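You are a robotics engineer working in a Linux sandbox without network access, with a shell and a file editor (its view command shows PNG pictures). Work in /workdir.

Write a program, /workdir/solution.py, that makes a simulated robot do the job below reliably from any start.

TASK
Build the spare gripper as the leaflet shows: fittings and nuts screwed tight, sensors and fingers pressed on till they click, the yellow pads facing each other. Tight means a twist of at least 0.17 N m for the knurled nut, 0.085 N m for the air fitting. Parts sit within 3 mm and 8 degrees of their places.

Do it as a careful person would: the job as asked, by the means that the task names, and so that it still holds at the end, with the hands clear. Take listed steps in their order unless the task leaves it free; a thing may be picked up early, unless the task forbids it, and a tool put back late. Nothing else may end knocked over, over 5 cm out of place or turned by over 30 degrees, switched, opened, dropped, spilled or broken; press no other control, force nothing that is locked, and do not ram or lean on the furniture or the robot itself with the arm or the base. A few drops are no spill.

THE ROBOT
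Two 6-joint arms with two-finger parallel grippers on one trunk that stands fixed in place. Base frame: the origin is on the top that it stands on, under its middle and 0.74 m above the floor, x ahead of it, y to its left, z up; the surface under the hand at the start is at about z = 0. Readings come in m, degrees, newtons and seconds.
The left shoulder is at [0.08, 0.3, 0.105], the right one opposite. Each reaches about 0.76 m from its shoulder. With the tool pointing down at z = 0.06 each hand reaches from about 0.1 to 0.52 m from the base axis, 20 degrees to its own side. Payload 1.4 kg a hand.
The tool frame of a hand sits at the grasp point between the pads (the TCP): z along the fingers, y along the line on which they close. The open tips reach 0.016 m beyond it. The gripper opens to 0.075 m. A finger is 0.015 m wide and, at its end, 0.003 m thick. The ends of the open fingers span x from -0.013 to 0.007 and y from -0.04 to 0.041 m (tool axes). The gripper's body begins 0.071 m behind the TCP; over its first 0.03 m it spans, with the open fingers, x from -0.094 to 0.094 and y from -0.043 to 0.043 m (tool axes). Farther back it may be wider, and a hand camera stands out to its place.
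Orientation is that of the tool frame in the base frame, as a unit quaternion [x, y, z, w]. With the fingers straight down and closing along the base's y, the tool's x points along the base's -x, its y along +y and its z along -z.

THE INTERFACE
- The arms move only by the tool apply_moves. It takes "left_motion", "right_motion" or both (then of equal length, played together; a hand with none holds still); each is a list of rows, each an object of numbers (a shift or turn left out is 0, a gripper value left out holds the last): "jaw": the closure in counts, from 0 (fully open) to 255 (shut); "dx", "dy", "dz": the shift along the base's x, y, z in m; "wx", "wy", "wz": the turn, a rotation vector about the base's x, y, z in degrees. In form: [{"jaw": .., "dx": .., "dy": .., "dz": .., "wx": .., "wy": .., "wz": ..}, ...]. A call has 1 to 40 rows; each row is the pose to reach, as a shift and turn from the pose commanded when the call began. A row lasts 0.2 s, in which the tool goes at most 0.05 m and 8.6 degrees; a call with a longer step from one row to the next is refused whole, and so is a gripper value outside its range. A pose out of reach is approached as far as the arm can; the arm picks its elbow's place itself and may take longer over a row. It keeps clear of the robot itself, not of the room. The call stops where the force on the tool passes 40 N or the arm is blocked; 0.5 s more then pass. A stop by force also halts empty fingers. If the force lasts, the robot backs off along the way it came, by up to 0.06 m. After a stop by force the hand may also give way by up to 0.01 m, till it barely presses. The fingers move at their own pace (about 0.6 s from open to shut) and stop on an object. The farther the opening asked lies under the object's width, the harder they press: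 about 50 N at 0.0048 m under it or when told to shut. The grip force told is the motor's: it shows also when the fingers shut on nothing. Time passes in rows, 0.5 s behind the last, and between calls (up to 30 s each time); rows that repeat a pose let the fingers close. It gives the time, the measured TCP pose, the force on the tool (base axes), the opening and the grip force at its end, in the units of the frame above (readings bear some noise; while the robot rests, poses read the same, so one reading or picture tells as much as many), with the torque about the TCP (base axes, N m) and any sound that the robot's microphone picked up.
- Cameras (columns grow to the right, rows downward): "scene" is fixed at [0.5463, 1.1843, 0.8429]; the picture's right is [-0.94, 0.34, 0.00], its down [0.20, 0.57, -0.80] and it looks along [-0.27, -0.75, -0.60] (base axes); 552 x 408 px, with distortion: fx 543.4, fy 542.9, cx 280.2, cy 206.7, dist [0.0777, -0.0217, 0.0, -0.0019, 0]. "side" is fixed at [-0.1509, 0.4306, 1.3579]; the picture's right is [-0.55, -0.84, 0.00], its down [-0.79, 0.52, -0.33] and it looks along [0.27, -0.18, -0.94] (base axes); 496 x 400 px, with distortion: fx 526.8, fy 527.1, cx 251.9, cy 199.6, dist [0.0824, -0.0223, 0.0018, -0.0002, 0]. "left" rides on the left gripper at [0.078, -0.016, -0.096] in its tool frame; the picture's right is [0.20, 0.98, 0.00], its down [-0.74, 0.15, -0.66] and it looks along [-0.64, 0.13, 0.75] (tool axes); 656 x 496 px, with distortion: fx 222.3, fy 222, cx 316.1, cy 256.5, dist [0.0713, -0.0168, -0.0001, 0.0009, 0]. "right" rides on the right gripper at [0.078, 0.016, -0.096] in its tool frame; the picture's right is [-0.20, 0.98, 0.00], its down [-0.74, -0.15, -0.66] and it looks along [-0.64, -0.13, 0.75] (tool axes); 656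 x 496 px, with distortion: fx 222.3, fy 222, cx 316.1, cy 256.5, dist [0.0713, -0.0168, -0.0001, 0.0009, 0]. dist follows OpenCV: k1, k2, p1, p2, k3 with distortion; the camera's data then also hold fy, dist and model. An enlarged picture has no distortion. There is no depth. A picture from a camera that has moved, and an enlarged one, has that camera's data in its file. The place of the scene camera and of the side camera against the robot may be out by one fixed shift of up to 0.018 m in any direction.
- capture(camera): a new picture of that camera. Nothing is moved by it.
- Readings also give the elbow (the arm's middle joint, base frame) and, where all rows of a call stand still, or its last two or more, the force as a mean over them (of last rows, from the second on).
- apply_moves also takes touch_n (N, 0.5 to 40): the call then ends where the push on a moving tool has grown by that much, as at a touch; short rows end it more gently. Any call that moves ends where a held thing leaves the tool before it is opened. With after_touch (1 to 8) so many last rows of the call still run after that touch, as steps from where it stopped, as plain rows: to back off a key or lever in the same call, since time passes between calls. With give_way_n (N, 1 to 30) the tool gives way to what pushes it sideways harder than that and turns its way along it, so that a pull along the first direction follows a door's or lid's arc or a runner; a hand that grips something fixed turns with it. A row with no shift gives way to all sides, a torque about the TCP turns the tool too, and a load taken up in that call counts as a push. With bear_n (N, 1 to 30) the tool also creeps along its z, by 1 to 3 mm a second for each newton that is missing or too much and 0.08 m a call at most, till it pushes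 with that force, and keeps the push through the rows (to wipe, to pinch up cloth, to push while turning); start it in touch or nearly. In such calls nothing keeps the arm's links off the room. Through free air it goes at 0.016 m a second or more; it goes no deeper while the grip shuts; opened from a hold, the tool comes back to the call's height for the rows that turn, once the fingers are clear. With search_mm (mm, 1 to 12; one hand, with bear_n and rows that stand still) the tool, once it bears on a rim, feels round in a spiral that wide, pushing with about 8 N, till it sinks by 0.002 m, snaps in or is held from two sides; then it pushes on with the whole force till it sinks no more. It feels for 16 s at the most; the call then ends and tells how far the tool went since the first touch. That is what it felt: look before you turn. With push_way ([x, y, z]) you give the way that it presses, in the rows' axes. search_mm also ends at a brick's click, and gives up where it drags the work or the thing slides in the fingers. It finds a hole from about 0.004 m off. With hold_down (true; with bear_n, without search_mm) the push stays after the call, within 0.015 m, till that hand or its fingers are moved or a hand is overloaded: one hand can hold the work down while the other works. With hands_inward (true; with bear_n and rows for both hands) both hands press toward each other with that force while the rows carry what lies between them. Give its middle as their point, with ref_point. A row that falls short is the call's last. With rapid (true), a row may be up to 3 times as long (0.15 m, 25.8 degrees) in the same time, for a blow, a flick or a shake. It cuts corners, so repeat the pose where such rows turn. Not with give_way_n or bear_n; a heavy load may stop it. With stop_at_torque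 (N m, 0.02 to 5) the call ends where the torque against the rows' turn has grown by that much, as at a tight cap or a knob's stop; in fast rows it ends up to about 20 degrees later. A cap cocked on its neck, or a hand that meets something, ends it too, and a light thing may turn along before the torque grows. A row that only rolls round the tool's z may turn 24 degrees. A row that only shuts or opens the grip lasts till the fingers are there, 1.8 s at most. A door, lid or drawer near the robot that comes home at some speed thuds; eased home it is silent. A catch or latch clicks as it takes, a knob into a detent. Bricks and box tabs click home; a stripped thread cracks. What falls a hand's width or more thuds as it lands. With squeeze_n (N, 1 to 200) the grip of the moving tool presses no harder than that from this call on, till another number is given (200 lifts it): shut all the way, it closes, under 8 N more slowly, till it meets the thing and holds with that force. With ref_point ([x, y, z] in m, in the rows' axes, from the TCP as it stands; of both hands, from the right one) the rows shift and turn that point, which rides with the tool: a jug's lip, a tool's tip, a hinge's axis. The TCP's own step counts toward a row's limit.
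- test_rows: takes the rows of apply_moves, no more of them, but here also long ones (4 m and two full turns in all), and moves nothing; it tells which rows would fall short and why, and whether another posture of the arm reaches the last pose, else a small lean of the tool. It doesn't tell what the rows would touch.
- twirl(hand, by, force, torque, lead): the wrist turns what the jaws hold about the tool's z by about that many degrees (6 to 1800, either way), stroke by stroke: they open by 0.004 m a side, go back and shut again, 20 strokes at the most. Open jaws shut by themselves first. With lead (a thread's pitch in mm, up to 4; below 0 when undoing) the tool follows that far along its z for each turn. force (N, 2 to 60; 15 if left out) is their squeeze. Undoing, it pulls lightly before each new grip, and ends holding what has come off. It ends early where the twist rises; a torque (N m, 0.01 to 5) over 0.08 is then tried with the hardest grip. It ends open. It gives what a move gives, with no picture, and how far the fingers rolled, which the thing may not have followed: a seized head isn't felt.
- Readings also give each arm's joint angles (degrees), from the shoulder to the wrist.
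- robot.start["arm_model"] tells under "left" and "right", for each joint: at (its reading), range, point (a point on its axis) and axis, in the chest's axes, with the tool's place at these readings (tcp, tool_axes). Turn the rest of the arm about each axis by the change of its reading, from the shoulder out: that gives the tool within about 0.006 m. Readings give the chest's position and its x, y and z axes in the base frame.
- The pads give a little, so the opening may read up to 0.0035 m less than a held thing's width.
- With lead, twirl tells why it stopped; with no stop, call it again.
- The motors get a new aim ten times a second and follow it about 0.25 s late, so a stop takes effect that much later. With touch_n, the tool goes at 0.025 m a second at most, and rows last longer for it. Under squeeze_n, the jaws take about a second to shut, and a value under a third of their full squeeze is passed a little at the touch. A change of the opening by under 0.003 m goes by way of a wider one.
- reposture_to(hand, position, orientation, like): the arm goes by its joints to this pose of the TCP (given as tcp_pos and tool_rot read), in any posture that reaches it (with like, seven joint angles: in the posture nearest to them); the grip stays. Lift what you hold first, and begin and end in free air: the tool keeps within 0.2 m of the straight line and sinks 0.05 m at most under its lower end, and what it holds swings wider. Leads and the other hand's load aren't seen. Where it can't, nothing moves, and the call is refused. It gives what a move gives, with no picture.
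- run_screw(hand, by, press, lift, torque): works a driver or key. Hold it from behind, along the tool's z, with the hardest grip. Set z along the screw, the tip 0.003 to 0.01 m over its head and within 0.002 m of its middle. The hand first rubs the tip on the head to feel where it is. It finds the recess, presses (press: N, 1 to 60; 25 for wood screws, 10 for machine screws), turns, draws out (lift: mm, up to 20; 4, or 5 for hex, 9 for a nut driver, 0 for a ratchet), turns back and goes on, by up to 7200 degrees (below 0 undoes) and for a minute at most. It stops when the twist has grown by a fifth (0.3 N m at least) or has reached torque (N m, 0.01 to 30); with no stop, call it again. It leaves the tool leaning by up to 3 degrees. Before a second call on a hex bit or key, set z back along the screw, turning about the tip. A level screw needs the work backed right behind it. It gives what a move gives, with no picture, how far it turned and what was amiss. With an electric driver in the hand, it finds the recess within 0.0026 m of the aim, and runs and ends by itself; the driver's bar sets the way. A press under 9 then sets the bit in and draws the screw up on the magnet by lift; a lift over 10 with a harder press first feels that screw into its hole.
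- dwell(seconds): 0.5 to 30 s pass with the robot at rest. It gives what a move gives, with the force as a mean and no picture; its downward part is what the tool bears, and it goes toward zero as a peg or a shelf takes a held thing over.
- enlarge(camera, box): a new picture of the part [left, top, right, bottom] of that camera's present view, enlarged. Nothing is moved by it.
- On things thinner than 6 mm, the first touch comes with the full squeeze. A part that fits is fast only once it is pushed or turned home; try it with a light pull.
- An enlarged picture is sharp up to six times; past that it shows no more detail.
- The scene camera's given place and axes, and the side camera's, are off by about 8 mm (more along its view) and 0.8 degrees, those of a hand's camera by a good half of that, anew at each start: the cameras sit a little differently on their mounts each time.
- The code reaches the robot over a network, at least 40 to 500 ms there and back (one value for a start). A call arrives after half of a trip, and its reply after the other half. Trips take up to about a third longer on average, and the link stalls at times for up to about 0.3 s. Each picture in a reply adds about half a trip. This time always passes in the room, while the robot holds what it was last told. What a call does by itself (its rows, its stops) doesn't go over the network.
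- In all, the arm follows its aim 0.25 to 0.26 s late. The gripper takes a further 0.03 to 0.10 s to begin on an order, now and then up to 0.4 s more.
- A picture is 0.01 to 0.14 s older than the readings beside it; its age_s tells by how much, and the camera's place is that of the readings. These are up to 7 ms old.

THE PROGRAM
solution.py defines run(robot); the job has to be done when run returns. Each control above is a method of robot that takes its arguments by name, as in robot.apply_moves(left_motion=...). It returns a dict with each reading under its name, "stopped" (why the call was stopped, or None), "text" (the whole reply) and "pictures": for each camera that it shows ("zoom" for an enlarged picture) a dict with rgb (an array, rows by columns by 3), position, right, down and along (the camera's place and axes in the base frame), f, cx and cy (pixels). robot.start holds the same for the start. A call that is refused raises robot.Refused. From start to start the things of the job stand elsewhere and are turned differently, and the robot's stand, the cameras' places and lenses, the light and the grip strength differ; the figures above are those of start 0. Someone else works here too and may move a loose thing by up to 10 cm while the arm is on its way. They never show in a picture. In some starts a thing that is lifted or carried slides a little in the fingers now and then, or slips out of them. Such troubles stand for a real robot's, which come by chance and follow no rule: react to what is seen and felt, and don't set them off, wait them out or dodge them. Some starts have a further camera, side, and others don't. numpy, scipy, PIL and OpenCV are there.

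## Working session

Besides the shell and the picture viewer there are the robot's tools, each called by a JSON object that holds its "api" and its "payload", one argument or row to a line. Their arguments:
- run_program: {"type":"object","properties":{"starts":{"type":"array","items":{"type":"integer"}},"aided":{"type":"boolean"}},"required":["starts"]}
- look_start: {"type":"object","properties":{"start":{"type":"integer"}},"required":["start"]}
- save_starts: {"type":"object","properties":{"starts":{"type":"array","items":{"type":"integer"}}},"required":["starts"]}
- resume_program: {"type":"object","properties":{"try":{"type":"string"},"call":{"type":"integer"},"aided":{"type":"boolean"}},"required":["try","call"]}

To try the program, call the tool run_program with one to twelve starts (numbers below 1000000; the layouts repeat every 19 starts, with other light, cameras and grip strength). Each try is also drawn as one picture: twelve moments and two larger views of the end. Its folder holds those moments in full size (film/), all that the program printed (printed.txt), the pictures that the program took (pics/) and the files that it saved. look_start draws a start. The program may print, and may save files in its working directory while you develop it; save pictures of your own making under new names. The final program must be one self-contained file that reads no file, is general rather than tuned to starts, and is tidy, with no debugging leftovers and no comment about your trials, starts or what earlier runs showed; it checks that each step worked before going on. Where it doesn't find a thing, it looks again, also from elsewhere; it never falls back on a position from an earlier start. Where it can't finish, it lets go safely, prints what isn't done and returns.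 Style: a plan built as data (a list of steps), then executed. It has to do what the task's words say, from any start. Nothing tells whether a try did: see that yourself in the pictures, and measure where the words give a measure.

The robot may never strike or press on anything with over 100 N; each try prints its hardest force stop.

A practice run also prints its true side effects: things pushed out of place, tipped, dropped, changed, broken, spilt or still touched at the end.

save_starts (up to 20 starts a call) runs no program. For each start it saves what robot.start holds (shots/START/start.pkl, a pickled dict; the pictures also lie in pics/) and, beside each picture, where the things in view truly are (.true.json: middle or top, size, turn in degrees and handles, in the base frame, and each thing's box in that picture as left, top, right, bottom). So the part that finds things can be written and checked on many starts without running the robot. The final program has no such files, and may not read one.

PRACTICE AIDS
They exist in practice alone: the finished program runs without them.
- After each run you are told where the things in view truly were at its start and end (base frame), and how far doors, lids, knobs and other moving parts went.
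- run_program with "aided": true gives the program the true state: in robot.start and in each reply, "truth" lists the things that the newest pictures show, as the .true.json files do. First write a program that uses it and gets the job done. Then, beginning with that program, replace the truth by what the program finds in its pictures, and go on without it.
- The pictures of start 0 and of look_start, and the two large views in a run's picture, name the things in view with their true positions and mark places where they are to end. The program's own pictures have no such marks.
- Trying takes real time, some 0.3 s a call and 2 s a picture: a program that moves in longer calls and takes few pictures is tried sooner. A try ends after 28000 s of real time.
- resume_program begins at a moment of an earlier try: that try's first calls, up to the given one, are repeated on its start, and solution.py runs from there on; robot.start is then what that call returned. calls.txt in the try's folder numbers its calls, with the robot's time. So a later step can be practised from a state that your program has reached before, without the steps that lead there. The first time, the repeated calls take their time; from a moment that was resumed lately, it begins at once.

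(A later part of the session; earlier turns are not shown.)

```bash
cd /workdir; ls; cat modules.txt; wc -l *.py
```

```text
an1.py
arm.py
cal1.py
cal2.py
cam.py
cov.py
debug.py
dev.py
e1.py
fc.py
ff.py
ff2.py
fh.pkl
fh.py
fh2.pkl
fh2.py
fp.py
geo.py
geo1.py
hand.py
kin.py
kinds.py
mk.py
mk.sh
modules.txt
mont.py
pg.pkl
pg.py
pics
pl.py
rect.py
replay.py
runs
shapes.py
shots
show.py
sight.py
solution.py
start0
t1.py
t10.py
t11.py
t12.py
t2.py
t3.py
t4.py
t5.py
t6.py
t7.py
t8.py
t9.py
tools.py
truth.py
v
vis.py
x0.py
x1.py
geo.py vis.py shapes.py sight.py kinds.py arm.py hand.py
    10 an1.py
    47 arm.py
    32 cal1.py
    20 cal2.py
    19 cam.py
    27 cov.py
    50 debug.py
    67 dev.py
    17 e1.py
    19 fc.py
    21 ff.py
    33 ff2.py
    26 fh.py
     5 fh2.py
    46 fp.py
    61 geo.py
    24 geo1.py
   149 hand.py
    34 kin.py
   150 kinds.py
     7 mk.py
    15 mont.py
    31 pg.py
    20 pl.py
    17 rect.py
    36 replay.py
    87 shapes.py
    13 show.py
   158 sight.py
   759 solution.py
    15 t1.py
    28 t10.py
    12 t11.py
    25 t12.py
    23 t2.py
    31 t3.py
     6 t4.py
    12 t5.py
    25 t6.py
    15 t7.py
    21 t8.py
    10 t9.py
    38 tools.py
     7 truth.py
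   232 vis.py
    66 x0.py
    27 x1.py
  2593 total
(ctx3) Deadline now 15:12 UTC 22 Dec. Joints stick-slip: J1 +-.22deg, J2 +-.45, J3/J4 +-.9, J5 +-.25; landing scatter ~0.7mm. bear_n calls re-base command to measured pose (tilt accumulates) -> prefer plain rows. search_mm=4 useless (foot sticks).
Fitting in 009 was just on the rim (1.5-2mm off: vision bias along line of sight from model scale). TOP=38.
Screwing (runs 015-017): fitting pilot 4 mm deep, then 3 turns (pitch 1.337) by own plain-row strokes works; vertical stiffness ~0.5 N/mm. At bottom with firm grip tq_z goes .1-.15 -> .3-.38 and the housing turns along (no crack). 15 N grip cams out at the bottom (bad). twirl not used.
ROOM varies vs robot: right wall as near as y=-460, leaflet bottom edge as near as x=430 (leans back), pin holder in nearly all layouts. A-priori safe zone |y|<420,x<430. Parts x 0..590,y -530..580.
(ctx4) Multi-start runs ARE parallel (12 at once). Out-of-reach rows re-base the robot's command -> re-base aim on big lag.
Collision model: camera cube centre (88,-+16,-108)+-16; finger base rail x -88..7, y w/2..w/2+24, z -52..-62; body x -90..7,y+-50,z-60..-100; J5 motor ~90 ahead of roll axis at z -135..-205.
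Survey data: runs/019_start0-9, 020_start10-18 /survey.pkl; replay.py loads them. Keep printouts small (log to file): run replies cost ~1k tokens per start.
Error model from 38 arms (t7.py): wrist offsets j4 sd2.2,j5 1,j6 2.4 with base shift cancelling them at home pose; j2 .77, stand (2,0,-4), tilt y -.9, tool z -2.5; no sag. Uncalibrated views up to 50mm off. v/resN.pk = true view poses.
```

```bash
cd /workdir; cat geo.py vis.py shapes.py
```

```text
import cv2
import numpy as np
from scipy.spatial import ConvexHull
from scipy.spatial.transform import Rotation

X, Y, Z = np.eye(3)


def unit(v):
    return np.asarray(v, float) / max(np.linalg.norm(v), 1e-12)


def turn(vector):
    """Rotation matrix of a rotation vector in degrees."""
    return cv2.Rodrigues(np.radians(np.asarray(vector, float)))[0]


def angles(rot):
    """Rotation vector in degrees of a rotation matrix."""
    return np.degrees(Rotation.from_matrix(rot[:3, :3]).as_rotvec())


def pose(place=(0, 0, 0), rot=np.eye(3)):
    out = np.eye(4)
    out[:3, :3], out[:3, 3] = rot, place
    return out


def flat(x, y, z=0.0, yaw=0.0):
    return pose((x, y, z), turn(Z * yaw))


def inv(t):
    return pose(-t[:3, :3].T @ t[:3, 3], t[:3, :3].T)


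def carry(t, points):
    return np.asarray(points, float) @ t[:3, :3].T + t[:3, 3]


def nudge(t, step):
    """The pose shifted by step[:3] and turned about its own origin by step[3:], in outer axes."""
    return pose(t[:3, 3] + step[:3], turn(step[3:]) @ t[:3, :3])


def gap(a, b):
    """The step that nudges pose b onto pose a."""
    return np.r_[a[:3, 3] - b[:3, 3], angles(a[:3, :3] @ b[:3, :3].T)]


def wrap(angle, period=360):
    return (angle + period / 2) % period - period / 2


def yaw_of(t):
    return np.degrees(np.arctan2(t[1, 0] - t[0, 1], t[0, 0] + t[1, 1]))


def squared(matrix):
    u, _, vt = np.linalg.svd(matrix)
    return u @ vt
from geo import *


class View:
    """A picture with its camera: pose (camera to world), pinhole and distortion."""

    def __init__(self, picture):
        self.rgb = picture.get("rgb")
        axes = np.array([picture["right"], picture["down"], picture["along"]], float).T
        self.pose = pose(np.array(picture["position"]) * 1000, squared(axes))
        self.focal = np.array([picture["f"], picture.get("fy", picture["f"])])
        self.centre = np.array([picture["cx"], picture["cy"]])
        self.dist = np.array(picture.get("dist", np.zeros(5)), float)
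        self._tones = {}

    def project(self, points):
        local = (np.asarray(points, float) - self.pose[:3, 3]) @ self.pose[:3, :3]
        xy = local[..., :2] / np.maximum(local[..., 2:], 1.0)
        r2 = np.minimum((xy ** 2).sum(-1, keepdims=True), 3.5)
        return xy * (1 + self.dist[0] * r2 + self.dist[1] * r2 ** 2) * self.focal + self.centre

    def ray(self, pixels):
        seen = xy = (np.asarray(pixels, float) - self.centre) / self.focal
        for _ in range(6):
            r2 = np.minimum((xy ** 2).sum(-1, keepdims=True), 3.5)
            xy = seen / (1 + self.dist[0] * r2 + self.dist[1] * r2 ** 2)
        return np.concatenate([xy, np.ones_like(xy[..., :1])], -1) @ self.pose[:3, :3].T

    def hit(self, pixels, height=0.0):
        ray = self.ray(pixels)
        return self.pose[:3, 3] + ray * (height - self.pose[2, 3]) / np.minimum(ray[..., 2:], -1e-3)

    def inside(self, pixels, margin=3):
        rows, columns = self.rgb.shape[:2]
        return ((pixels >= margin) & (pixels < (columns - margin, rows - margin))).all(-1)

    def scale(self, point):
        """Pixels per mm at a point."""
        return self.focal[0] / ((point - self.pose[:3, 3]) @ self.pose[:3, 2])

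    def tones(self, blur=1.0):
        """Log colours, so that contrast doesn't depend on the light."""
        if blur not in self._tones:
            smooth = cv2.GaussianBlur(self.rgb.astype(np.float32), (0, 0), blur)
            self._tones[blur] = np.log(smooth + 0.3 * np.median(self.rgb) + 5).astype(np.float32)
        return self._tones[blur]


def sample(image, pixels, border=cv2.BORDER_REPLICATE):
    pixels = np.asarray(pixels, np.float32)
    return cv2.remap(image, pixels[..., 0], pixels[..., 1], cv2.INTER_LINEAR, borderMode=border)


class Shape:
    """A part as the camera sees it: edges, round walls and convex solids that hide what is behind."""

    def __init__(self, step=1.5):
        self.step = step
        self.points, self.tangents = np.zeros((0, 3)), np.zeros((0, 3))
        self.walls, self.solids, self.coat = [], [], "grey"

    def paint(self, coat):
        """Sets the paint of the solids that follow."""
        self.coat = coat
        return self

    def edge(self, points, tangents):
        self.points = np.r_[self.points, points]
        self.tangents = np.r_[self.tangents, np.broadcast_to(tangents, np.shape(points))]
        return self

    def line(self, a, b):
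        a, b = np.array(a, float), np.array(b, float)
        count = max(2, int(np.linalg.norm(b - a) / self.step + 0.37))
        return self.edge(a + np.outer((np.arange(count) + 0.5) / count, b - a), unit(b - a))

    def loop(self, corners):
        for a, b in zip(corners, np.roll(corners, 1, 0)):
            self.line(a, b)
        return self

    def ring(self, radius, z, x=0.0, y=0.0):
        phi = np.linspace(0, 2 * np.pi, max(32, int(2 * np.pi * radius / self.step + 0.37)), endpoint=False)
        c, s = np.cos(phi), np.sin(phi)
        return self.edge(np.c_[x + radius * c, y + radius * s, z + 0 * c], np.c_[-s, c, 0 * c])

    def solid(self, corners):
        hull = ConvexHull(corners)
        self.solids.append((np.array(corners, float), np.unique(hull.equations.round(6), axis=0), self.coat))
        return self

    def block(self, x0, x1, y0, y1, z0, z1, edges=""):
        """A box; edges tells which of its top, bottom and side edges show."""
        plan = [(x0, y0), (x1, y0), (x1, y1), (x0, y1)]
        top, bottom = ([(x, y, z) for x, y in plan] for z in (z1, z0))
        if "t" in edges:
            self.loop(top)
        if "b" in edges:
            self.loop(bottom)
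        if "s" in edges:
            for a, b in zip(top, bottom):
                self.line(a, b)
        return self.solid(top + bottom)

    def barrel(self, radius, z0, z1, x=0.0, y=0.0, edges="s"):
        """An upright cylinder; edges as for a block."""
        if "t" in edges:
            self.ring(radius, z1, x, y)
        if "b" in edges:
            self.ring(radius, z0, x, y)
        if "s" in edges:
            count = max(2, int((z1 - z0) / self.step + 0.37))
            self.walls += [(x, y, z0 + (z1 - z0) * (i + 0.5) / count, radius) for i in range(count)]
        phi = np.linspace(0, 2 * np.pi, 16, endpoint=False)
        return self.solid([(x + radius * np.cos(p), y + radius * np.sin(p), z) for p in phi for z in (z0, z1)])

    def outline(self, eye):
        """All edge points and tangents, with those of the round walls as seen from eye."""
        if not self.walls:
            return self.points, self.tangents
        walls = np.array(self.walls)
        away = eye[:2] - walls[:, :2]
        bearing = np.arctan2(away[:, 1], away[:, 0])
        spread = np.arccos(np.clip(walls[:, 3] / np.linalg.norm(away, axis=1), 0, 1))
        rims = [walls[:, :3] + walls[:, 3:] * np.c_[np.cos(phi), np.sin(phi), 0 * phi]
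                for phi in (bearing - spread, bearing + spread)]
        return np.vstack([self.points] + rims), np.r_[self.tangents, np.tile(Z, (2 * len(walls), 1))]

    def join(self, other, at):
        """Adds another shape at a pose."""
        self.edge(carry(at, other.points), other.tangents @ at[:3, :3].T)
        self.walls += [(*carry(at, wall[:3]), wall[3]) for wall in other.walls]
        self.solids += [(carry(at, corners), planes @ inv(at), coat) for corners, planes, coat in other.solids]
        return self

    def corners(self):
        return np.vstack([corners for corners, _, _ in self.solids])

    def distance(self, points, coat=None):
        """About how far each point is from the solids (of one paint); negative inside."""
        return np.min([(points @ planes[:, :3].T + planes[:, 3]).max(1)
                       for _, planes, paint in self.solids if coat in (None, paint)], 0)

    def hides(self, eye, points, grow=-0.25):
        """Which of the points lie behind or in a solid, each grown by so much."""
        hidden = np.zeros(len(points), bool)
        for _, planes, _ in self.solids:
            room = -(planes[:, :3] @ eye + planes[:, 3] - grow)
            rate = (points - eye) @ planes[:, :3].T
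            reach = room / np.where(np.abs(rate) < 1e-9, 1e-9, rate)
            enter = np.where(rate < 0, reach, 0).max(1)
            leave = np.where(rate >= 0, reach, 1).min(1)
            hidden |= enter < np.minimum(leave, 1)
        return hidden


class Edges:
    """The edges of a shape at a pose in one view, with the contrast found across each."""

    def __init__(self, view, shape, at, reach, screens=(), blur=1.0):
        eye = view.pose[:3, 3]
        local_eye = carry(inv(at), eye)
        points, tangents = shape.outline(local_eye)
        world = carry(at, points)
        pixels = view.project(world)
        along = view.project(carry(at, points + 0.1 * tangents)) - pixels
        length = np.linalg.norm(along, axis=1)
        keep = view.inside(pixels) & (length > 0.02 * view.scale(at[:3, 3]))
        keep[keep] = ~shape.hides(local_eye, points[keep])
        for other, where, grow in screens:
            back = inv(where)
            keep[keep] = ~other.hides(carry(back, eye), carry(back, world[keep]), grow)
        self.view, self.keep, self.points, self.pixels = view, keep, points[keep], pixels[keep]
        along = along[keep] / length[keep, None]
        self.normals = along[:, ::-1] * (1, -1)
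        self.offsets = np.arange(-reach, reach + 0.01, 0.5 * blur)
        self.contrast = np.zeros((len(along), len(self.offsets)))
        if len(along):
            steps = np.arange(-2, len(self.offsets) + 2) * 0.5 * blur - reach
            across = self.pixels[:, None] + steps[:, None] * self.normals[:, None]
            tones = sum(sample(view.tones(blur), across + k * blur * along[:, None]) for k in (-1.5, 0, 1.5)) / 3
            rise = np.sqrt(((tones[:, 3:] - tones[:, :-3]) ** 2).mean(-1))
            rise = (rise[:, 1:] + rise[:, :-1]) / 2
            self.peaks(rise)

    def peaks(self, rise):
        """Keeps the local maxima of the contrast, placed to a fraction of a step."""
        left, mid, right = rise[:, :-2], rise[:, 1:-1], rise[:, 2:]
        top = (mid > left) & (mid >= right)
        shift = 0.5 * (right - left) / np.maximum(2 * mid - left - right, 1e-6)
        self.spots = self.offsets[1:-1] + np.where(top, shift, 0) * (self.offsets[1] - self.offsets[0])
        self.contrast = np.where(top, mid ** 2 / (mid ** 2 + 0.05 ** 2), 0)

    def offset(self, at):
        return ((self.view.project(carry(at, self.points)) - self.pixels) * self.normals).sum(1)

    def pull(self, now, width):
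        """Where the picture's edges draw each point, and how firmly."""
        weight = self.contrast * np.exp(-0.5 * ((self.spots - now[:, None]) / width) ** 2)
        total = weight.sum(1)
        return (weight * self.spots).sum(1) / (total + 1e-9), total / (total + 0.3)

    def support(self, at, width=1.2):
        """For each point, how well a clear edge lies on it (0 to 1)."""
        return (self.contrast * np.exp(-0.5 * ((self.spots - self.offset(at)[:, None]) / width) ** 2)).max(1)


def fit(view, shape, start, spread, reach=4.0, screens=(), prior=None):
    """The pose near start whose edges match the picture, with its share of matched edges and its certainty.

    spread holds the expected error of the prior pose (mm and degrees, world axes); reach is the search width in mm.
    """
    prior = start if prior is None else prior
    stiffness = np.diag(1 / np.asarray(spread, float) ** 2)
    at, width = start, max(reach * view.scale(start[:3, 3]) / 2, 1.5)
    while True:
        edges = Edges(view, shape, at, 3 * width + 2, screens, blur=2.0 if width > 8 else 1.0)
        if len(edges.points) < 10:
            return at, 0.0, stiffness
        base = edges.offset(at)
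        slopes = np.array([edges.offset(nudge(at, 0.01 * e)) - base for e in np.eye(6)]).T / 0.01
        step, start_gap = np.zeros(6), gap(at, prior)
        for narrow in np.geomspace(1, 0.5, 6):
            now = slopes @ step
            goal, weight = edges.pull(now, max(width * narrow, 1.0))
            weight = weight / (max(width * narrow, 1.0) ** 2 + 1)
            certainty = slopes.T @ (slopes * weight[:, None]) + stiffness
            step += np.linalg.solve(certainty, slopes.T @ (weight * (goal - now)) - stiffness @ (start_gap + step))
        at = nudge(at, step)
        if width <= 1.5:
            return at, float(edges.support(at).mean()), certainty
        width = max(width / 2, 1.5)
from vis import *

TOP = 38.0  # height of the housing's top face; the housing's frame lies in that face


def housing_shape():
    s = Shape(2.0).block(-85, 85, -33.9, 33.9, -27.4, -12, "b")
    s.loop([(-85, -33.9, 0), (85, -33.9, 0), (85, 33.9, 0), (-85, 33.9, 0)])
    s.block(-41.9, 41.9, -68.9, -33.9, -27.4, 0.2, "tsb")
    s.paint("slate").block(-39.9, 39.9, 33.9, 64, -27.4, 0.1, "tsb").paint("grey")
    for k in (1, -1):
        s.block(k * 58.2, k * 85, -33.9, 33.9, -12, 0).block(-58.2, 58.2, k * 25.2, k * 33.9, -12, 0)
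        s.block(k * 15, k * 58.2, -9.5, 9.5, -12, -0.4).block(k * 38.35, k * 58.2, -k * 9.5, -k * 25.2, -12, -0.4, "t")
        s.line((k * 58.2, -33.9, 0), (k * 58.2, 33.9, 0)).line((-58.2, k * 25.2, 0), (58.2, k * 25.2, 0))
        s.line((k * 15, -9.5, -0.4), (k * 15, 9.5, -0.4)).line((k * 15, k * 9.5, -0.4), (k * 58.2, k * 9.5, -0.4))
        s.line((k * 85, 33.9, 0), (k * 85, 33.9, -27.4)).line((k * 85, -33.9, 0), (k * 85, -33.9, -27.4))
        s.ring(5.3, 0, k * 71.15, -k * 18).ring(6.55, 0.2, k * 25, -53.9).ring(6.4, 0.1, k * 25, 52.2)
        s.barrel(2.7, 0, 21.35, k * 71.2, k * 14.1, "st")
    return s.barrel(2.95, -12, 7)


def cover_shape():
    s = Shape(2.0).paint("orange").block(-85, 85, -27.9, 27.9, 0, 8, "tsb").ring(7.8, 8)
    for k in (1, -1):
        s.ring(5.7, 8, k * 71.2, -k * 18).ring(3.6, 8, k * 71.2, k * 14.1)
        s.loop([(k * x, k * y, 8) for x, y in ((18.1, 10.7), (54.2, 10.7), (54.2, 24), (18.1, 24))])
    return s


def fitting_shape():
    s = Shape(0.7).paint("blue").barrel(7.97, 32.3, 36, edges="st").ring(3.96, 36).paint("chrome")
    s.barrel(6.3, 1.3, 8, edges="sb").barrel(8.27, 24.2, 32.3, edges="st")
    corners = [(10.4 * np.cos(a), 10.4 * np.sin(a)) for a in np.arange(6) * np.pi / 3]
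    for z in (8, 24.2):
        s.loop([(x, y, z) for x, y in corners])
    for x, y in corners:
        s.line((x, y, 8), (x, y, 24.2))
    return s.solid([(x, y, z) for x, y in corners for z in (8, 24.2)])


def pinion_shape():
    return Shape(0.7).paint("brass").barrel(6.9, 12, 26, edges="st").ring(3.3, 26).barrel(10.1, 0, 12, edges="sb")


def rack_shape():
    s = Shape(1.0).block(-38, 38, -7.2, 7.2, 0, 11.5, "tsb").block(-32.8, -19.2, -5.3, 5.3, 11.5, 21.5, "st")
    return s.block(-30.5, -21.5, -4.5, 4.5, 21.5, 35, "st").block(-29, -23, -3, 3, 35, 36, "t")


def dowel_shape():
    s = Shape(0.6).paint("chrome").barrel(5, 1.2, 26.7, edges="stb").barrel(3.7, 0, 1.2, edges="")
    return s.paint("grey").barrel(4.2, 26.2, 27.9, edges="").ring(3.7, 28)


def nut_shape():
    return Shape(0.7).paint("brass").barrel(12.1, 6.3, 17.8, edges="stb").ring(3.4, 18).barrel(7.5, 0, 6.3, edges="sb")


def sensor_shape():
    s = Shape(0.7).paint("yellow").barrel(7.95, 17.6, 38, edges="sb").ring(6.5, 40.3).paint("chrome")
    return s.barrel(5.95, 0.5, 17.6, edges="sb").barrel(4.6, 38, 47, edges="st").ring(3.6, 47)


def finger_shape():
    s = Shape(1.2).paint("yellow").block(7.8, 10.4, -1.95, 17.6, 40, 67, "tsb")
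    s.paint("black").block(-10.15, 7.8, -18.5, 18.5, 0, 20.8, "tsb")
    root = [(-10.15, -2.9, 20.8), (7.8, -2.9, 20.8), (7.8, 18.6, 20.8), (-10.15, 18.6, 20.8)]
    tip = [(-2.7, -2.9, 68), (7.8, -2.9, 68), (7.8, 18.6, 68), (-2.7, 18.6, 68)]
    for a, b in zip(root, tip):
        s.line(a, b)
    return s.loop(tip).solid(root + tip)


def claw_shape(width):
    """The robot's own two fingers at an opening, in the tool's frame."""
    s = Shape(1.0)
    for k in (1, -1):
        def at(*corners):
            return [(x, k * (width / 2 + y), z) for x, y, z in corners]
        s.line(*at((6.5, 3.0, 11.1), (6.5, 7.4, -13.5))).line(*at((6.5, 7.4, -13.5), (6.5, 20.5, -45)))
        s.line(*at((6.5, -0.3, 11.1), (6.5, 2.7, -45))).line(*at((-6.1, -0.3, 12.75), (-43.2, 1.5, -30)))
        s.line(*at((6.7, -0.3, 12.8), (6.7, 3.0, 12.8)))
        s.solid(at((6.5, -0.3, 12.8), (6.5, 3, 12.8), (4, -0.3, 15), (-4, -0.3, 15), (-4, 3, 15),
                   (6.5, 7.4, -13.5), (6.5, 1, -13.5), (-29, 0.8, -13.5), (-29, 7.4, -13.5)))
        s.solid(at((6.5, 7.4, -13.5), (6.5, 1, -13.5), (-29, 0.8, -13.5), (-29, 7.4, -13.5),
                   (6.5, 3, -52), (6.5, 23.5, -52), (-62, 2.5, -52), (-62, 23.5, -52)))
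    return s.block(-94, 7, -50, 50, -100, -64)
```

```bash
cd /workdir; cat sight.py kinds.py
```

```text
from shapes import *

# Log colour against the table's (green, red over green, blue over green), and the spread of each.
PAINTS = {"table": ((-0.03, 0, 0), (0.13, 0.035, 0.035)), "shade": ((-0.3, 0, 0), (0.3, 0.035, 0.035)),
          "grey": ((-0.1, 0.13, -0.12), (0.45, 0.04, 0.04)), "slate": ((-0.85, 0.12, -0.08), (0.3, 0.04, 0.04)),
          "mirror": ((-0.3, 0.03, -0.04), (0.5, 0.08, 0.07)), "black": ((-2.8, 0.1, -0.07), (0.7, 0.2, 0.2)),
          "orange": ((-0.55, 1.02, -1.7), (0.4, 0.12, 0.5)), "yellow": ((0.1, 0.24, -2.3), (0.45, 0.08, 0.7)),
          "brass": ((-0.65, 0.37, -1.2), (0.65, 0.09, 0.42)), "blue": ((0, -0.27, 0.3), (0.35, 0.1, 0.08)),
          "coal": ((-1.5, 0.08, -0.06), (0.35, 0.07, 0.07))}
COATS = {"bare": ("table", "shade"), "grey": ("grey", "slate"), "slate": ("slate", "coal"),
         "black": ("black", "coal", "slate"), "chrome": ()}


def chroma(rgb):
    tones = np.log(cv2.GaussianBlur(rgb.astype(np.float32), (0, 0), 1.0) + 4)
    return tones - tones[..., 1:2] * np.float32((1, 0, 1))


def pixel_grid(view, step):
    return np.mgrid[step // 2:view.rgb.shape[0]:step, step // 2:view.rgb.shape[1]:step][::-1].reshape(2, -1).T


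def silhouette(view, shape, at, canvas=None, values=None):
    """Draws the solids of a shape, the nearest last, each with its value."""
    canvas = np.zeros(view.rgb.shape[:2], np.uint8) if canvas is None else canvas
    solids = [(carry(at, corners), coat) for corners, _, coat in shape.solids]
    for corners, coat in sorted(solids, key=lambda solid: -np.linalg.norm(solid[0].mean(0) - view.pose[:3, 3])):
        if ((corners - view.pose[:3, 3]) @ view.pose[:3, 2]).min() > 5:
            hull = cv2.convexHull((view.project(corners) * 8).round().astype(np.int32))
            cv2.fillConvexPoly(canvas, hull, values[coat] if values else 1, shift=3)
    return canvas


def grown(mask, radius):
    size = 2 * int(max(radius, 1)) + 1
    return cv2.dilate(mask.astype(np.uint8), cv2.getStructuringElement(cv2.MORPH_ELLIPSE, (size, size))) > 0


def table_colour(views):
    """The commonest colour of the table in front of the robot, as one camera renders it."""
    tones = []
    for view in views:
        pixels = pixel_grid(view, 8)
        x, y, _ = view.hit(pixels).T
        tones.append(chroma(view.rgb)[tuple(pixels[(x > 60) & (x < 400) & (np.abs(y) < 400)].T[::-1])])
    tones = np.vstack(tones)
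    mode = np.median(tones, 0)
    for width in (0.15, 0.08, 0.05, 0.03, 0.03):
        mode = np.average(tones, 0, np.exp(-0.5 * (((tones - mode) / (width, 0.5, width)) ** 2).sum(1)))
    return mode


class Paints:
    """For each pixel of a view, how likely it shows each paint."""

    def __init__(self, view, table):
        red, green, blue = cv2.split((chroma(view.rgb) - table).astype(np.float32))
        self.free = ~grown(silhouette(view, *view.screens[0][:2]), 4) if view.screens else np.ones(red.shape, bool)
        weight = np.exp(-0.5 * (red ** 2 + blue ** 2) / 0.04 ** 2 - 0.5 * (green / 0.6) ** 2) * self.free
        smooth = lambda image: cv2.blur(cv2.blur(image.astype(np.float32), (41, 41)), (41, 41))
        green = green - smooth(weight * green) / (smooth(weight) + 0.01)
        odds = {name: np.exp(-0.5 * sum(((tone - m) / s) ** 2 for tone, m, s in zip((green, red, blue), mean, spread)))
                / np.prod(spread) ** 0.8 for name, (mean, spread) in PAINTS.items()}
        total = sum(odds.values()) + 0.1
        self.shares = {name: (255 * value / total).astype(np.uint8) for name, value in odds.items()}

    def share(self, coat, window=np.s_[:]):
        return sum(self.shares[name][window] for name in COATS.get(coat, (coat,))).astype(np.float32) / 255


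def likeness(view, shape, at):
    """How well a shape's paints fill its outline, with bare table around (0 to 1), and how much of it is in view."""
    corners = carry(at, shape.corners())
    if ((corners - view.pose[:3, 3]) @ view.pose[:3, 2]).min() < 30:
        return 0.0, 0.0
    coats = {coat: i + 1 for i, coat in enumerate(sorted({coat for _, _, coat in shape.solids}))}
    margin, pixels = int(np.clip(4 * view.scale(at[:3, 3]), 4, 18)), view.project(corners)
    low, high = pixels.min(0) - margin, pixels.max(0) + margin
    (left, top), (right, bottom) = np.clip([low, high + 1], 0, view.rgb.shape[1::-1]).astype(int)
    if min(right - left, bottom - top) < margin:
        return 0.0, 0.0
    window = np.s_[top:bottom, left:right]
    labels, free = silhouette(view, shape, at, values=coats)[window], view.paints.free[window]
    rim = grown(labels, margin) & ~grown(labels, margin / 2) & free
    owns = {coat: (labels == label) & free for coat, label in coats.items() if coat != "chrome"}
    fills = [(view.paints.share(coat, window)[own].mean(), own.sum() ** 0.5) for coat, own in owns.items() if own.any()]
    if not fills or not rim.any():
        return 0.0, 0.0
    shares, weights = np.array(fills).T
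    around = view.paints.share("bare", window)[rim].mean()
    seen = free[labels > 0].mean() * min(labels.size / np.prod(high - low), 1)
    return np.exp(np.average(np.log(shares + 0.03), weights=weights)) * (0.25 + 0.75 * around), seen


class Stance:
    """One way in which a kind of part rests on the table, with probe points in and around its main paint."""

    def __init__(self, shape, coat, rest, period):
        self.shape, self.coat, self.rest = shape, coat, rest
        self.upright = rest[2, 2] > 0.9
        corners = carry(rest, np.vstack([points for points, _, paint in shape.solids if paint == coat]))
        self.size = np.ptp(corners, axis=0)[:2].max()
        self.step = max(2.0, self.size / 28)
        self.yaws = np.arange(0, period, 6.0 if self.size > 100 else 10.0 if self.size > 50 else 15.0) if period else Z[:1]
        margin = max(1.5 * self.step, 3.5)
        cloud = np.random.default_rng(0).uniform(corners.min(0) - (2 * margin, 2 * margin, 0),
                                                 corners.max(0) + (2 * margin, 2 * margin, 0), (4000, 3))
        depth = shape.distance(carry(inv(rest), cloud), coat)
        self.count = 48 if self.size > 100 else 24 if self.size > 30 else 12
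        inner, outer = cloud[depth < -0.5][:self.count], cloud[(depth > margin) & (depth < 2 * margin)][:self.count]
        self.anchor = inner.mean(0)
        self.probes = np.r_[inner, outer] - self.anchor

    def sweep(self, views, area, most):
        """Likely poses in an area (x, x, y, y), by paint alone."""
        keys = [np.dstack([cv2.blur(view.paints.share(self.coat), (2, 2)), view.paints.free]).astype(np.float32)
                * view.paints.free[..., None] for view in views]

        def mean_paint(points, split):
            """The mean share of the paint at the points up to split and after it."""
            total = np.zeros(points.shape[:2] + (2,), np.float32)
            for view, key in zip(views, keys):
                depth = (points[:, 0] - view.pose[:3, 3]) @ view.pose[:3, 2]
                near = np.flatnonzero((depth > 60) & (depth < 520))
                near = near[view.inside(view.project(points[near, 0]), -20 * self.step)]
                for first in range(0, len(near), 30000):
                    rows = near[first:first + 30000]
                    paint = sample(key, view.project(points[rows]), cv2.BORDER_CONSTANT)
                    total[rows] += paint * np.float32(250 / depth[rows, None, None])
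            return [(part[..., 0].mean(1) + 0.03) / (part[..., 1].mean(1) + 0.1) for part in np.split(total, [split], 1)]

        seeds = np.mgrid[area[0]:area[1]:self.step, area[2]:area[3]:self.step, :1].reshape(3, -1).T + Z * self.anchor[2]
        seeds = seeds[mean_paint(seeds[:, None] + [(0, 0, 0), (0, 0, 0)], 1)[0] > (0.5 if self.size < 100 else 0.31)]
        ring = np.array([turn(Z * a) @ X * (self.size / 2 + 4) for a in range(0, 360, 45)])
        seeds = seeds[mean_paint(seeds[:, None] + np.r_[[(0, 0, 0)], ring], 1)[1] < 0.6]
        scores = np.zeros((len(self.yaws), len(seeds)))
        for j, yaw in enumerate(self.yaws):
            inner, outer = mean_paint(seeds[:, None] + self.probes @ turn(Z * yaw).T, self.count)
            scores[j] = inner - 0.8 * outer
        poses = []
        while len(seeds) and len(poses) < most and scores.max() > 0.25:
            j, i = np.unravel_index(scores.argmax(), scores.shape)
            poses.append(pose(seeds[i], turn(Z * self.yaws[j])) @ pose(-self.anchor) @ self.rest)
            same = np.abs(wrap(self.yaws - self.yaws[j])) < 60
            scores[np.ix_(same, np.linalg.norm(seeds - seeds[i], axis=1) < 0.6 * self.size + 5)] = 0
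        return poses


class Sighting:
    """A shape fitted in a view, starting from a pose; worth (0 to 1) tells how convincing it is."""

    def __init__(self, view, shape, start, spread, reach, screens=()):
        self.view, self.shape = view, shape
        self.at, self.match, certainty = fit(view, shape, start, spread, reach, view.screens + list(screens))
        self.noise = np.linalg.inv(certainty - 0.999 * np.diag(1 / np.asarray(spread, float) ** 2))
        self.relative = inv(view.pose) @ self.at
        self.like, self.seen = likeness(view, shape, self.at)
        self.worth = (self.match * self.like) ** 0.5
from sight import *


class Kind:
    """A kind of part: its looks, how many there are and how it may rest.

    period is the turn after which it looks the same (0: round); base is the height of its frame when upright.
    """

    def __init__(self, name, count, shape, coat, period, base=0.0, falls=()):
        self.name, self.count, self.shape, self.period = name, count, shape, period
        self.middle = (shape.corners().min(0) + shape.corners().max(0)) / 2
        self.stances = [Stance(shape, coat, pose(Z * base), period if period > 60 else 0)]
        for fall in falls:
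            tipped = pose(rot=turn(fall)) @ pose(-self.middle)
            rest = pose(-Z * carry(tipped, shape.corners())[:, 2].min()) @ tipped
            self.stances.append(Stance(shape, coat, rest, 0 if rest[2, 2] < -0.9 else 360))


KINDS = {kind.name: kind for kind in (
    Kind("housing", 1, housing_shape(), "grey", 360, TOP),
    Kind("cover", 1, cover_shape(), "orange", 180, 12.0),
    Kind("sensor", 2, sensor_shape(), "yellow", 0, falls=[90 * Y]),
    Kind("fitting", 2, fitting_shape(), "blue", 60, falls=[90 * X]),
    Kind("nut", 2, nut_shape(), "brass", 0, falls=[90 * Y, 180 * Y]),
    Kind("pinion", 1, pinion_shape(), "brass", 0, falls=[90 * Y]),
    Kind("finger", 2, finger_shape(), "black", 360, falls=[90 * Y, -90 * Y, 90 * X, -90 * X]),
    Kind("rack", 2, rack_shape(), "grey", 360, falls=[90 * X, -90 * X]),
    Kind("dowel", 2, dowel_shape(), "grey", 0, falls=[90 * Y]))}
SHAPES = {name: kind.shape for name, kind in KINDS.items()}


class Calibration:
    """Kalman filter over both arms' errors and the places of the parts.

    For each arm: joint offsets (6), the stand's shift and lean (6), the camera's seat (6) and the tool's length.
    """
    ARM = 19

    def __init__(self):
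        self.state = np.tile(np.r_[-0.1, 0.75, 0.1, 0, -0.2, 0, 2, 0, -4, 0, -0.9, 0, np.zeros(6), -2.5], 2)
        arm = np.r_[0.25, 0.35, 0.25, 2.3, 1.1, 2.5, 1.2, 2, 1.3, 0.2, 0.4, 0.2, 6, 6, 6, 0.5, 0.5, 0.5, 1.3]
        self.spread = np.diag(np.tile(arm, 2) ** 2)

    def add(self, count):
        """Room for so many more numbers; gives their indices."""
        self.state, self.spread = np.pad(self.state, (0, count)), np.pad(self.spread, (0, count))
        return np.arange(len(self.state) - count, len(self.state))

    def reset(self, indices, values, spread):
        self.state[indices] = values
        self.spread[indices, :] = self.spread[:, indices] = 0
        self.loosen(indices, spread)

    def loosen(self, indices, spread):
        self.spread[indices, indices] += np.asarray(spread, float) ** 2

    def update(self, misfit, noise, indices, gate=np.inf):
        """Takes in a measurement unless it is too surprising; misfit(state) is how far a state is from explaining it."""
        state, nudges = self.state, 0.01 * np.eye(len(self.state))[indices]
        slopes = np.zeros((len(noise), len(state)))
        for _ in range(2):
            base = misfit(state)
            slopes[:, indices] = np.array([misfit(state + step) - base for step in nudges]).T / 0.01
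            news = base + slopes @ (self.state - state)
            total = slopes @ self.spread @ slopes.T + noise
            gain = self.spread @ slopes.T @ np.linalg.inv(total)
            state = self.state - gain @ news
        if news @ np.linalg.solve(total, news) > gate:
            return False
        self.state, self.spread = state, self.spread - gain @ total @ gain.T
        return True


class Part:
    """One part. While it rests on the table, its place and turn are in the calibration."""

    def __init__(self, kind, calibration):
        self.kind, self.shape, self.calibration = kind, kind.shape, calibration
        self.slot, self.stance, self.site = calibration.add(3), None, None

    def put(self, at, stance, spread=(40, 40, 20)):
        place = at @ inv(stance.rest)
        self.stance = stance
        self.calibration.reset(self.slot, (place[0, 3], place[1, 3], yaw_of(place)), spread)

    def pose(self, state):
        x, y, yaw = state[self.slot]
        return flat(x, y, 0, yaw) @ self.stance.rest

    @property
    def at(self):
        return self.pose(self.calibration.state)

    def learn(self, sighting, gate=30):
        """Takes a sighting of this part into the calibration; tells whether it fitted in."""
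        view = sighting.view.hand.place(sighting.view)
        seen = view.pose @ sighting.relative
        spin = yaw_of(inv(seen) @ self.at)
        relative = sighting.relative @ flat(0, 0, 0, spin - (wrap(spin, self.kind.period) if self.kind.period else 0))
        ray, large = seen[:3, 3] - view.pose[:3, 3], self.stance.size > 100
        noise = 9 * sighting.noise + np.diag([0.6, 0.6, 0.45] + ([0.25, 0.25, 0.2] if large else [9, 9, 1])) ** 2
        noise[:3, :3] += np.outer(ray, ray) * (0.002 if large else 0.025) ** 2
        fitted = self.calibration.update(
            lambda state: gap(view.corrector(state) @ view.hand.mount(state) @ relative, self.pose(state)),
            noise, np.r_[view.hand.share, self.slot], gate)
        view.hand.place(view)
        return fitted


class Candidate:
    """A guess at a resting part, judged in every view that shows it."""

    def __init__(self, kind, stance, at, views):
        self.kind, self.stance, self.at = kind, stance, at
        shown = [(view, *likeness(view, kind.shape, at)) for view in views
                 if view.inside(view.project(self.middle), -40) and 0 < view.scale(self.middle) / view.focal[0] * 520 > 1]
        self.views = [view for view, _, seen in shown if seen > 0.3]
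        self.worth = self.mean([(view, like, seen) for view, like, seen in shown if seen > 0.3])

    @property
    def middle(self):
        return carry(self.at, self.kind.middle)

    def mean(self, scores):
        weights = [seen ** 2 * min(view.scale(self.middle), 2.0) for view, _, seen in scores]
        return (np.dot(weights, [score for _, score, _ in scores]) + 0.06) / (sum(weights) + 0.2)

    def judge(self, slack=1.0):
        """Fits the edges in each view; slack widens the play that the cameras' poses are given."""
        tilt = slack * 0.5 if self.stance.upright else 4.0
        spread, self.sightings = (4 * slack, 4 * slack, 1.5 * slack, tilt, tilt, 10), []
        for reach in (2 * self.stance.step, self.stance.step):
            self.sightings = [Sighting(view, self.kind.shape, self.at, spread, reach) for view in self.views]
            self.sightings.sort(key=lambda sighting: -sighting.worth * sighting.seen)
            self.at = self.sightings[0].at
        self.worth = self.mean([(s.view, s.worth, s.seen) for s in self.sightings]) - 0.04 * (not self.stance.upright)
        return self

    def clashes(self, at, kind):
        return min(kind.shape.distance(carry(inv(at), self.middle[None]))[0],
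                   self.kind.shape.distance(carry(inv(self.at) @ at, kind.middle[None]))[0]) < 4


def spot(kind, stances, views, area, others, slack=1.0):
    """The likeliest candidates for a kind of part where none of the other parts is, the best first."""
    found = [Candidate(kind, stance, at, views) for stance in stances for at in stance.sweep(views, area, 12)]
    found = [c for c in found if c.worth > 0.32 and not any(c.clashes(part.at, part.kind) for part in others)]
    found.sort(key=lambda candidate: -candidate.worth)
    return sorted((c.judge(slack) for c in found[:kind.count + 2 + len(stances)]), key=lambda c: -c.worth)
```

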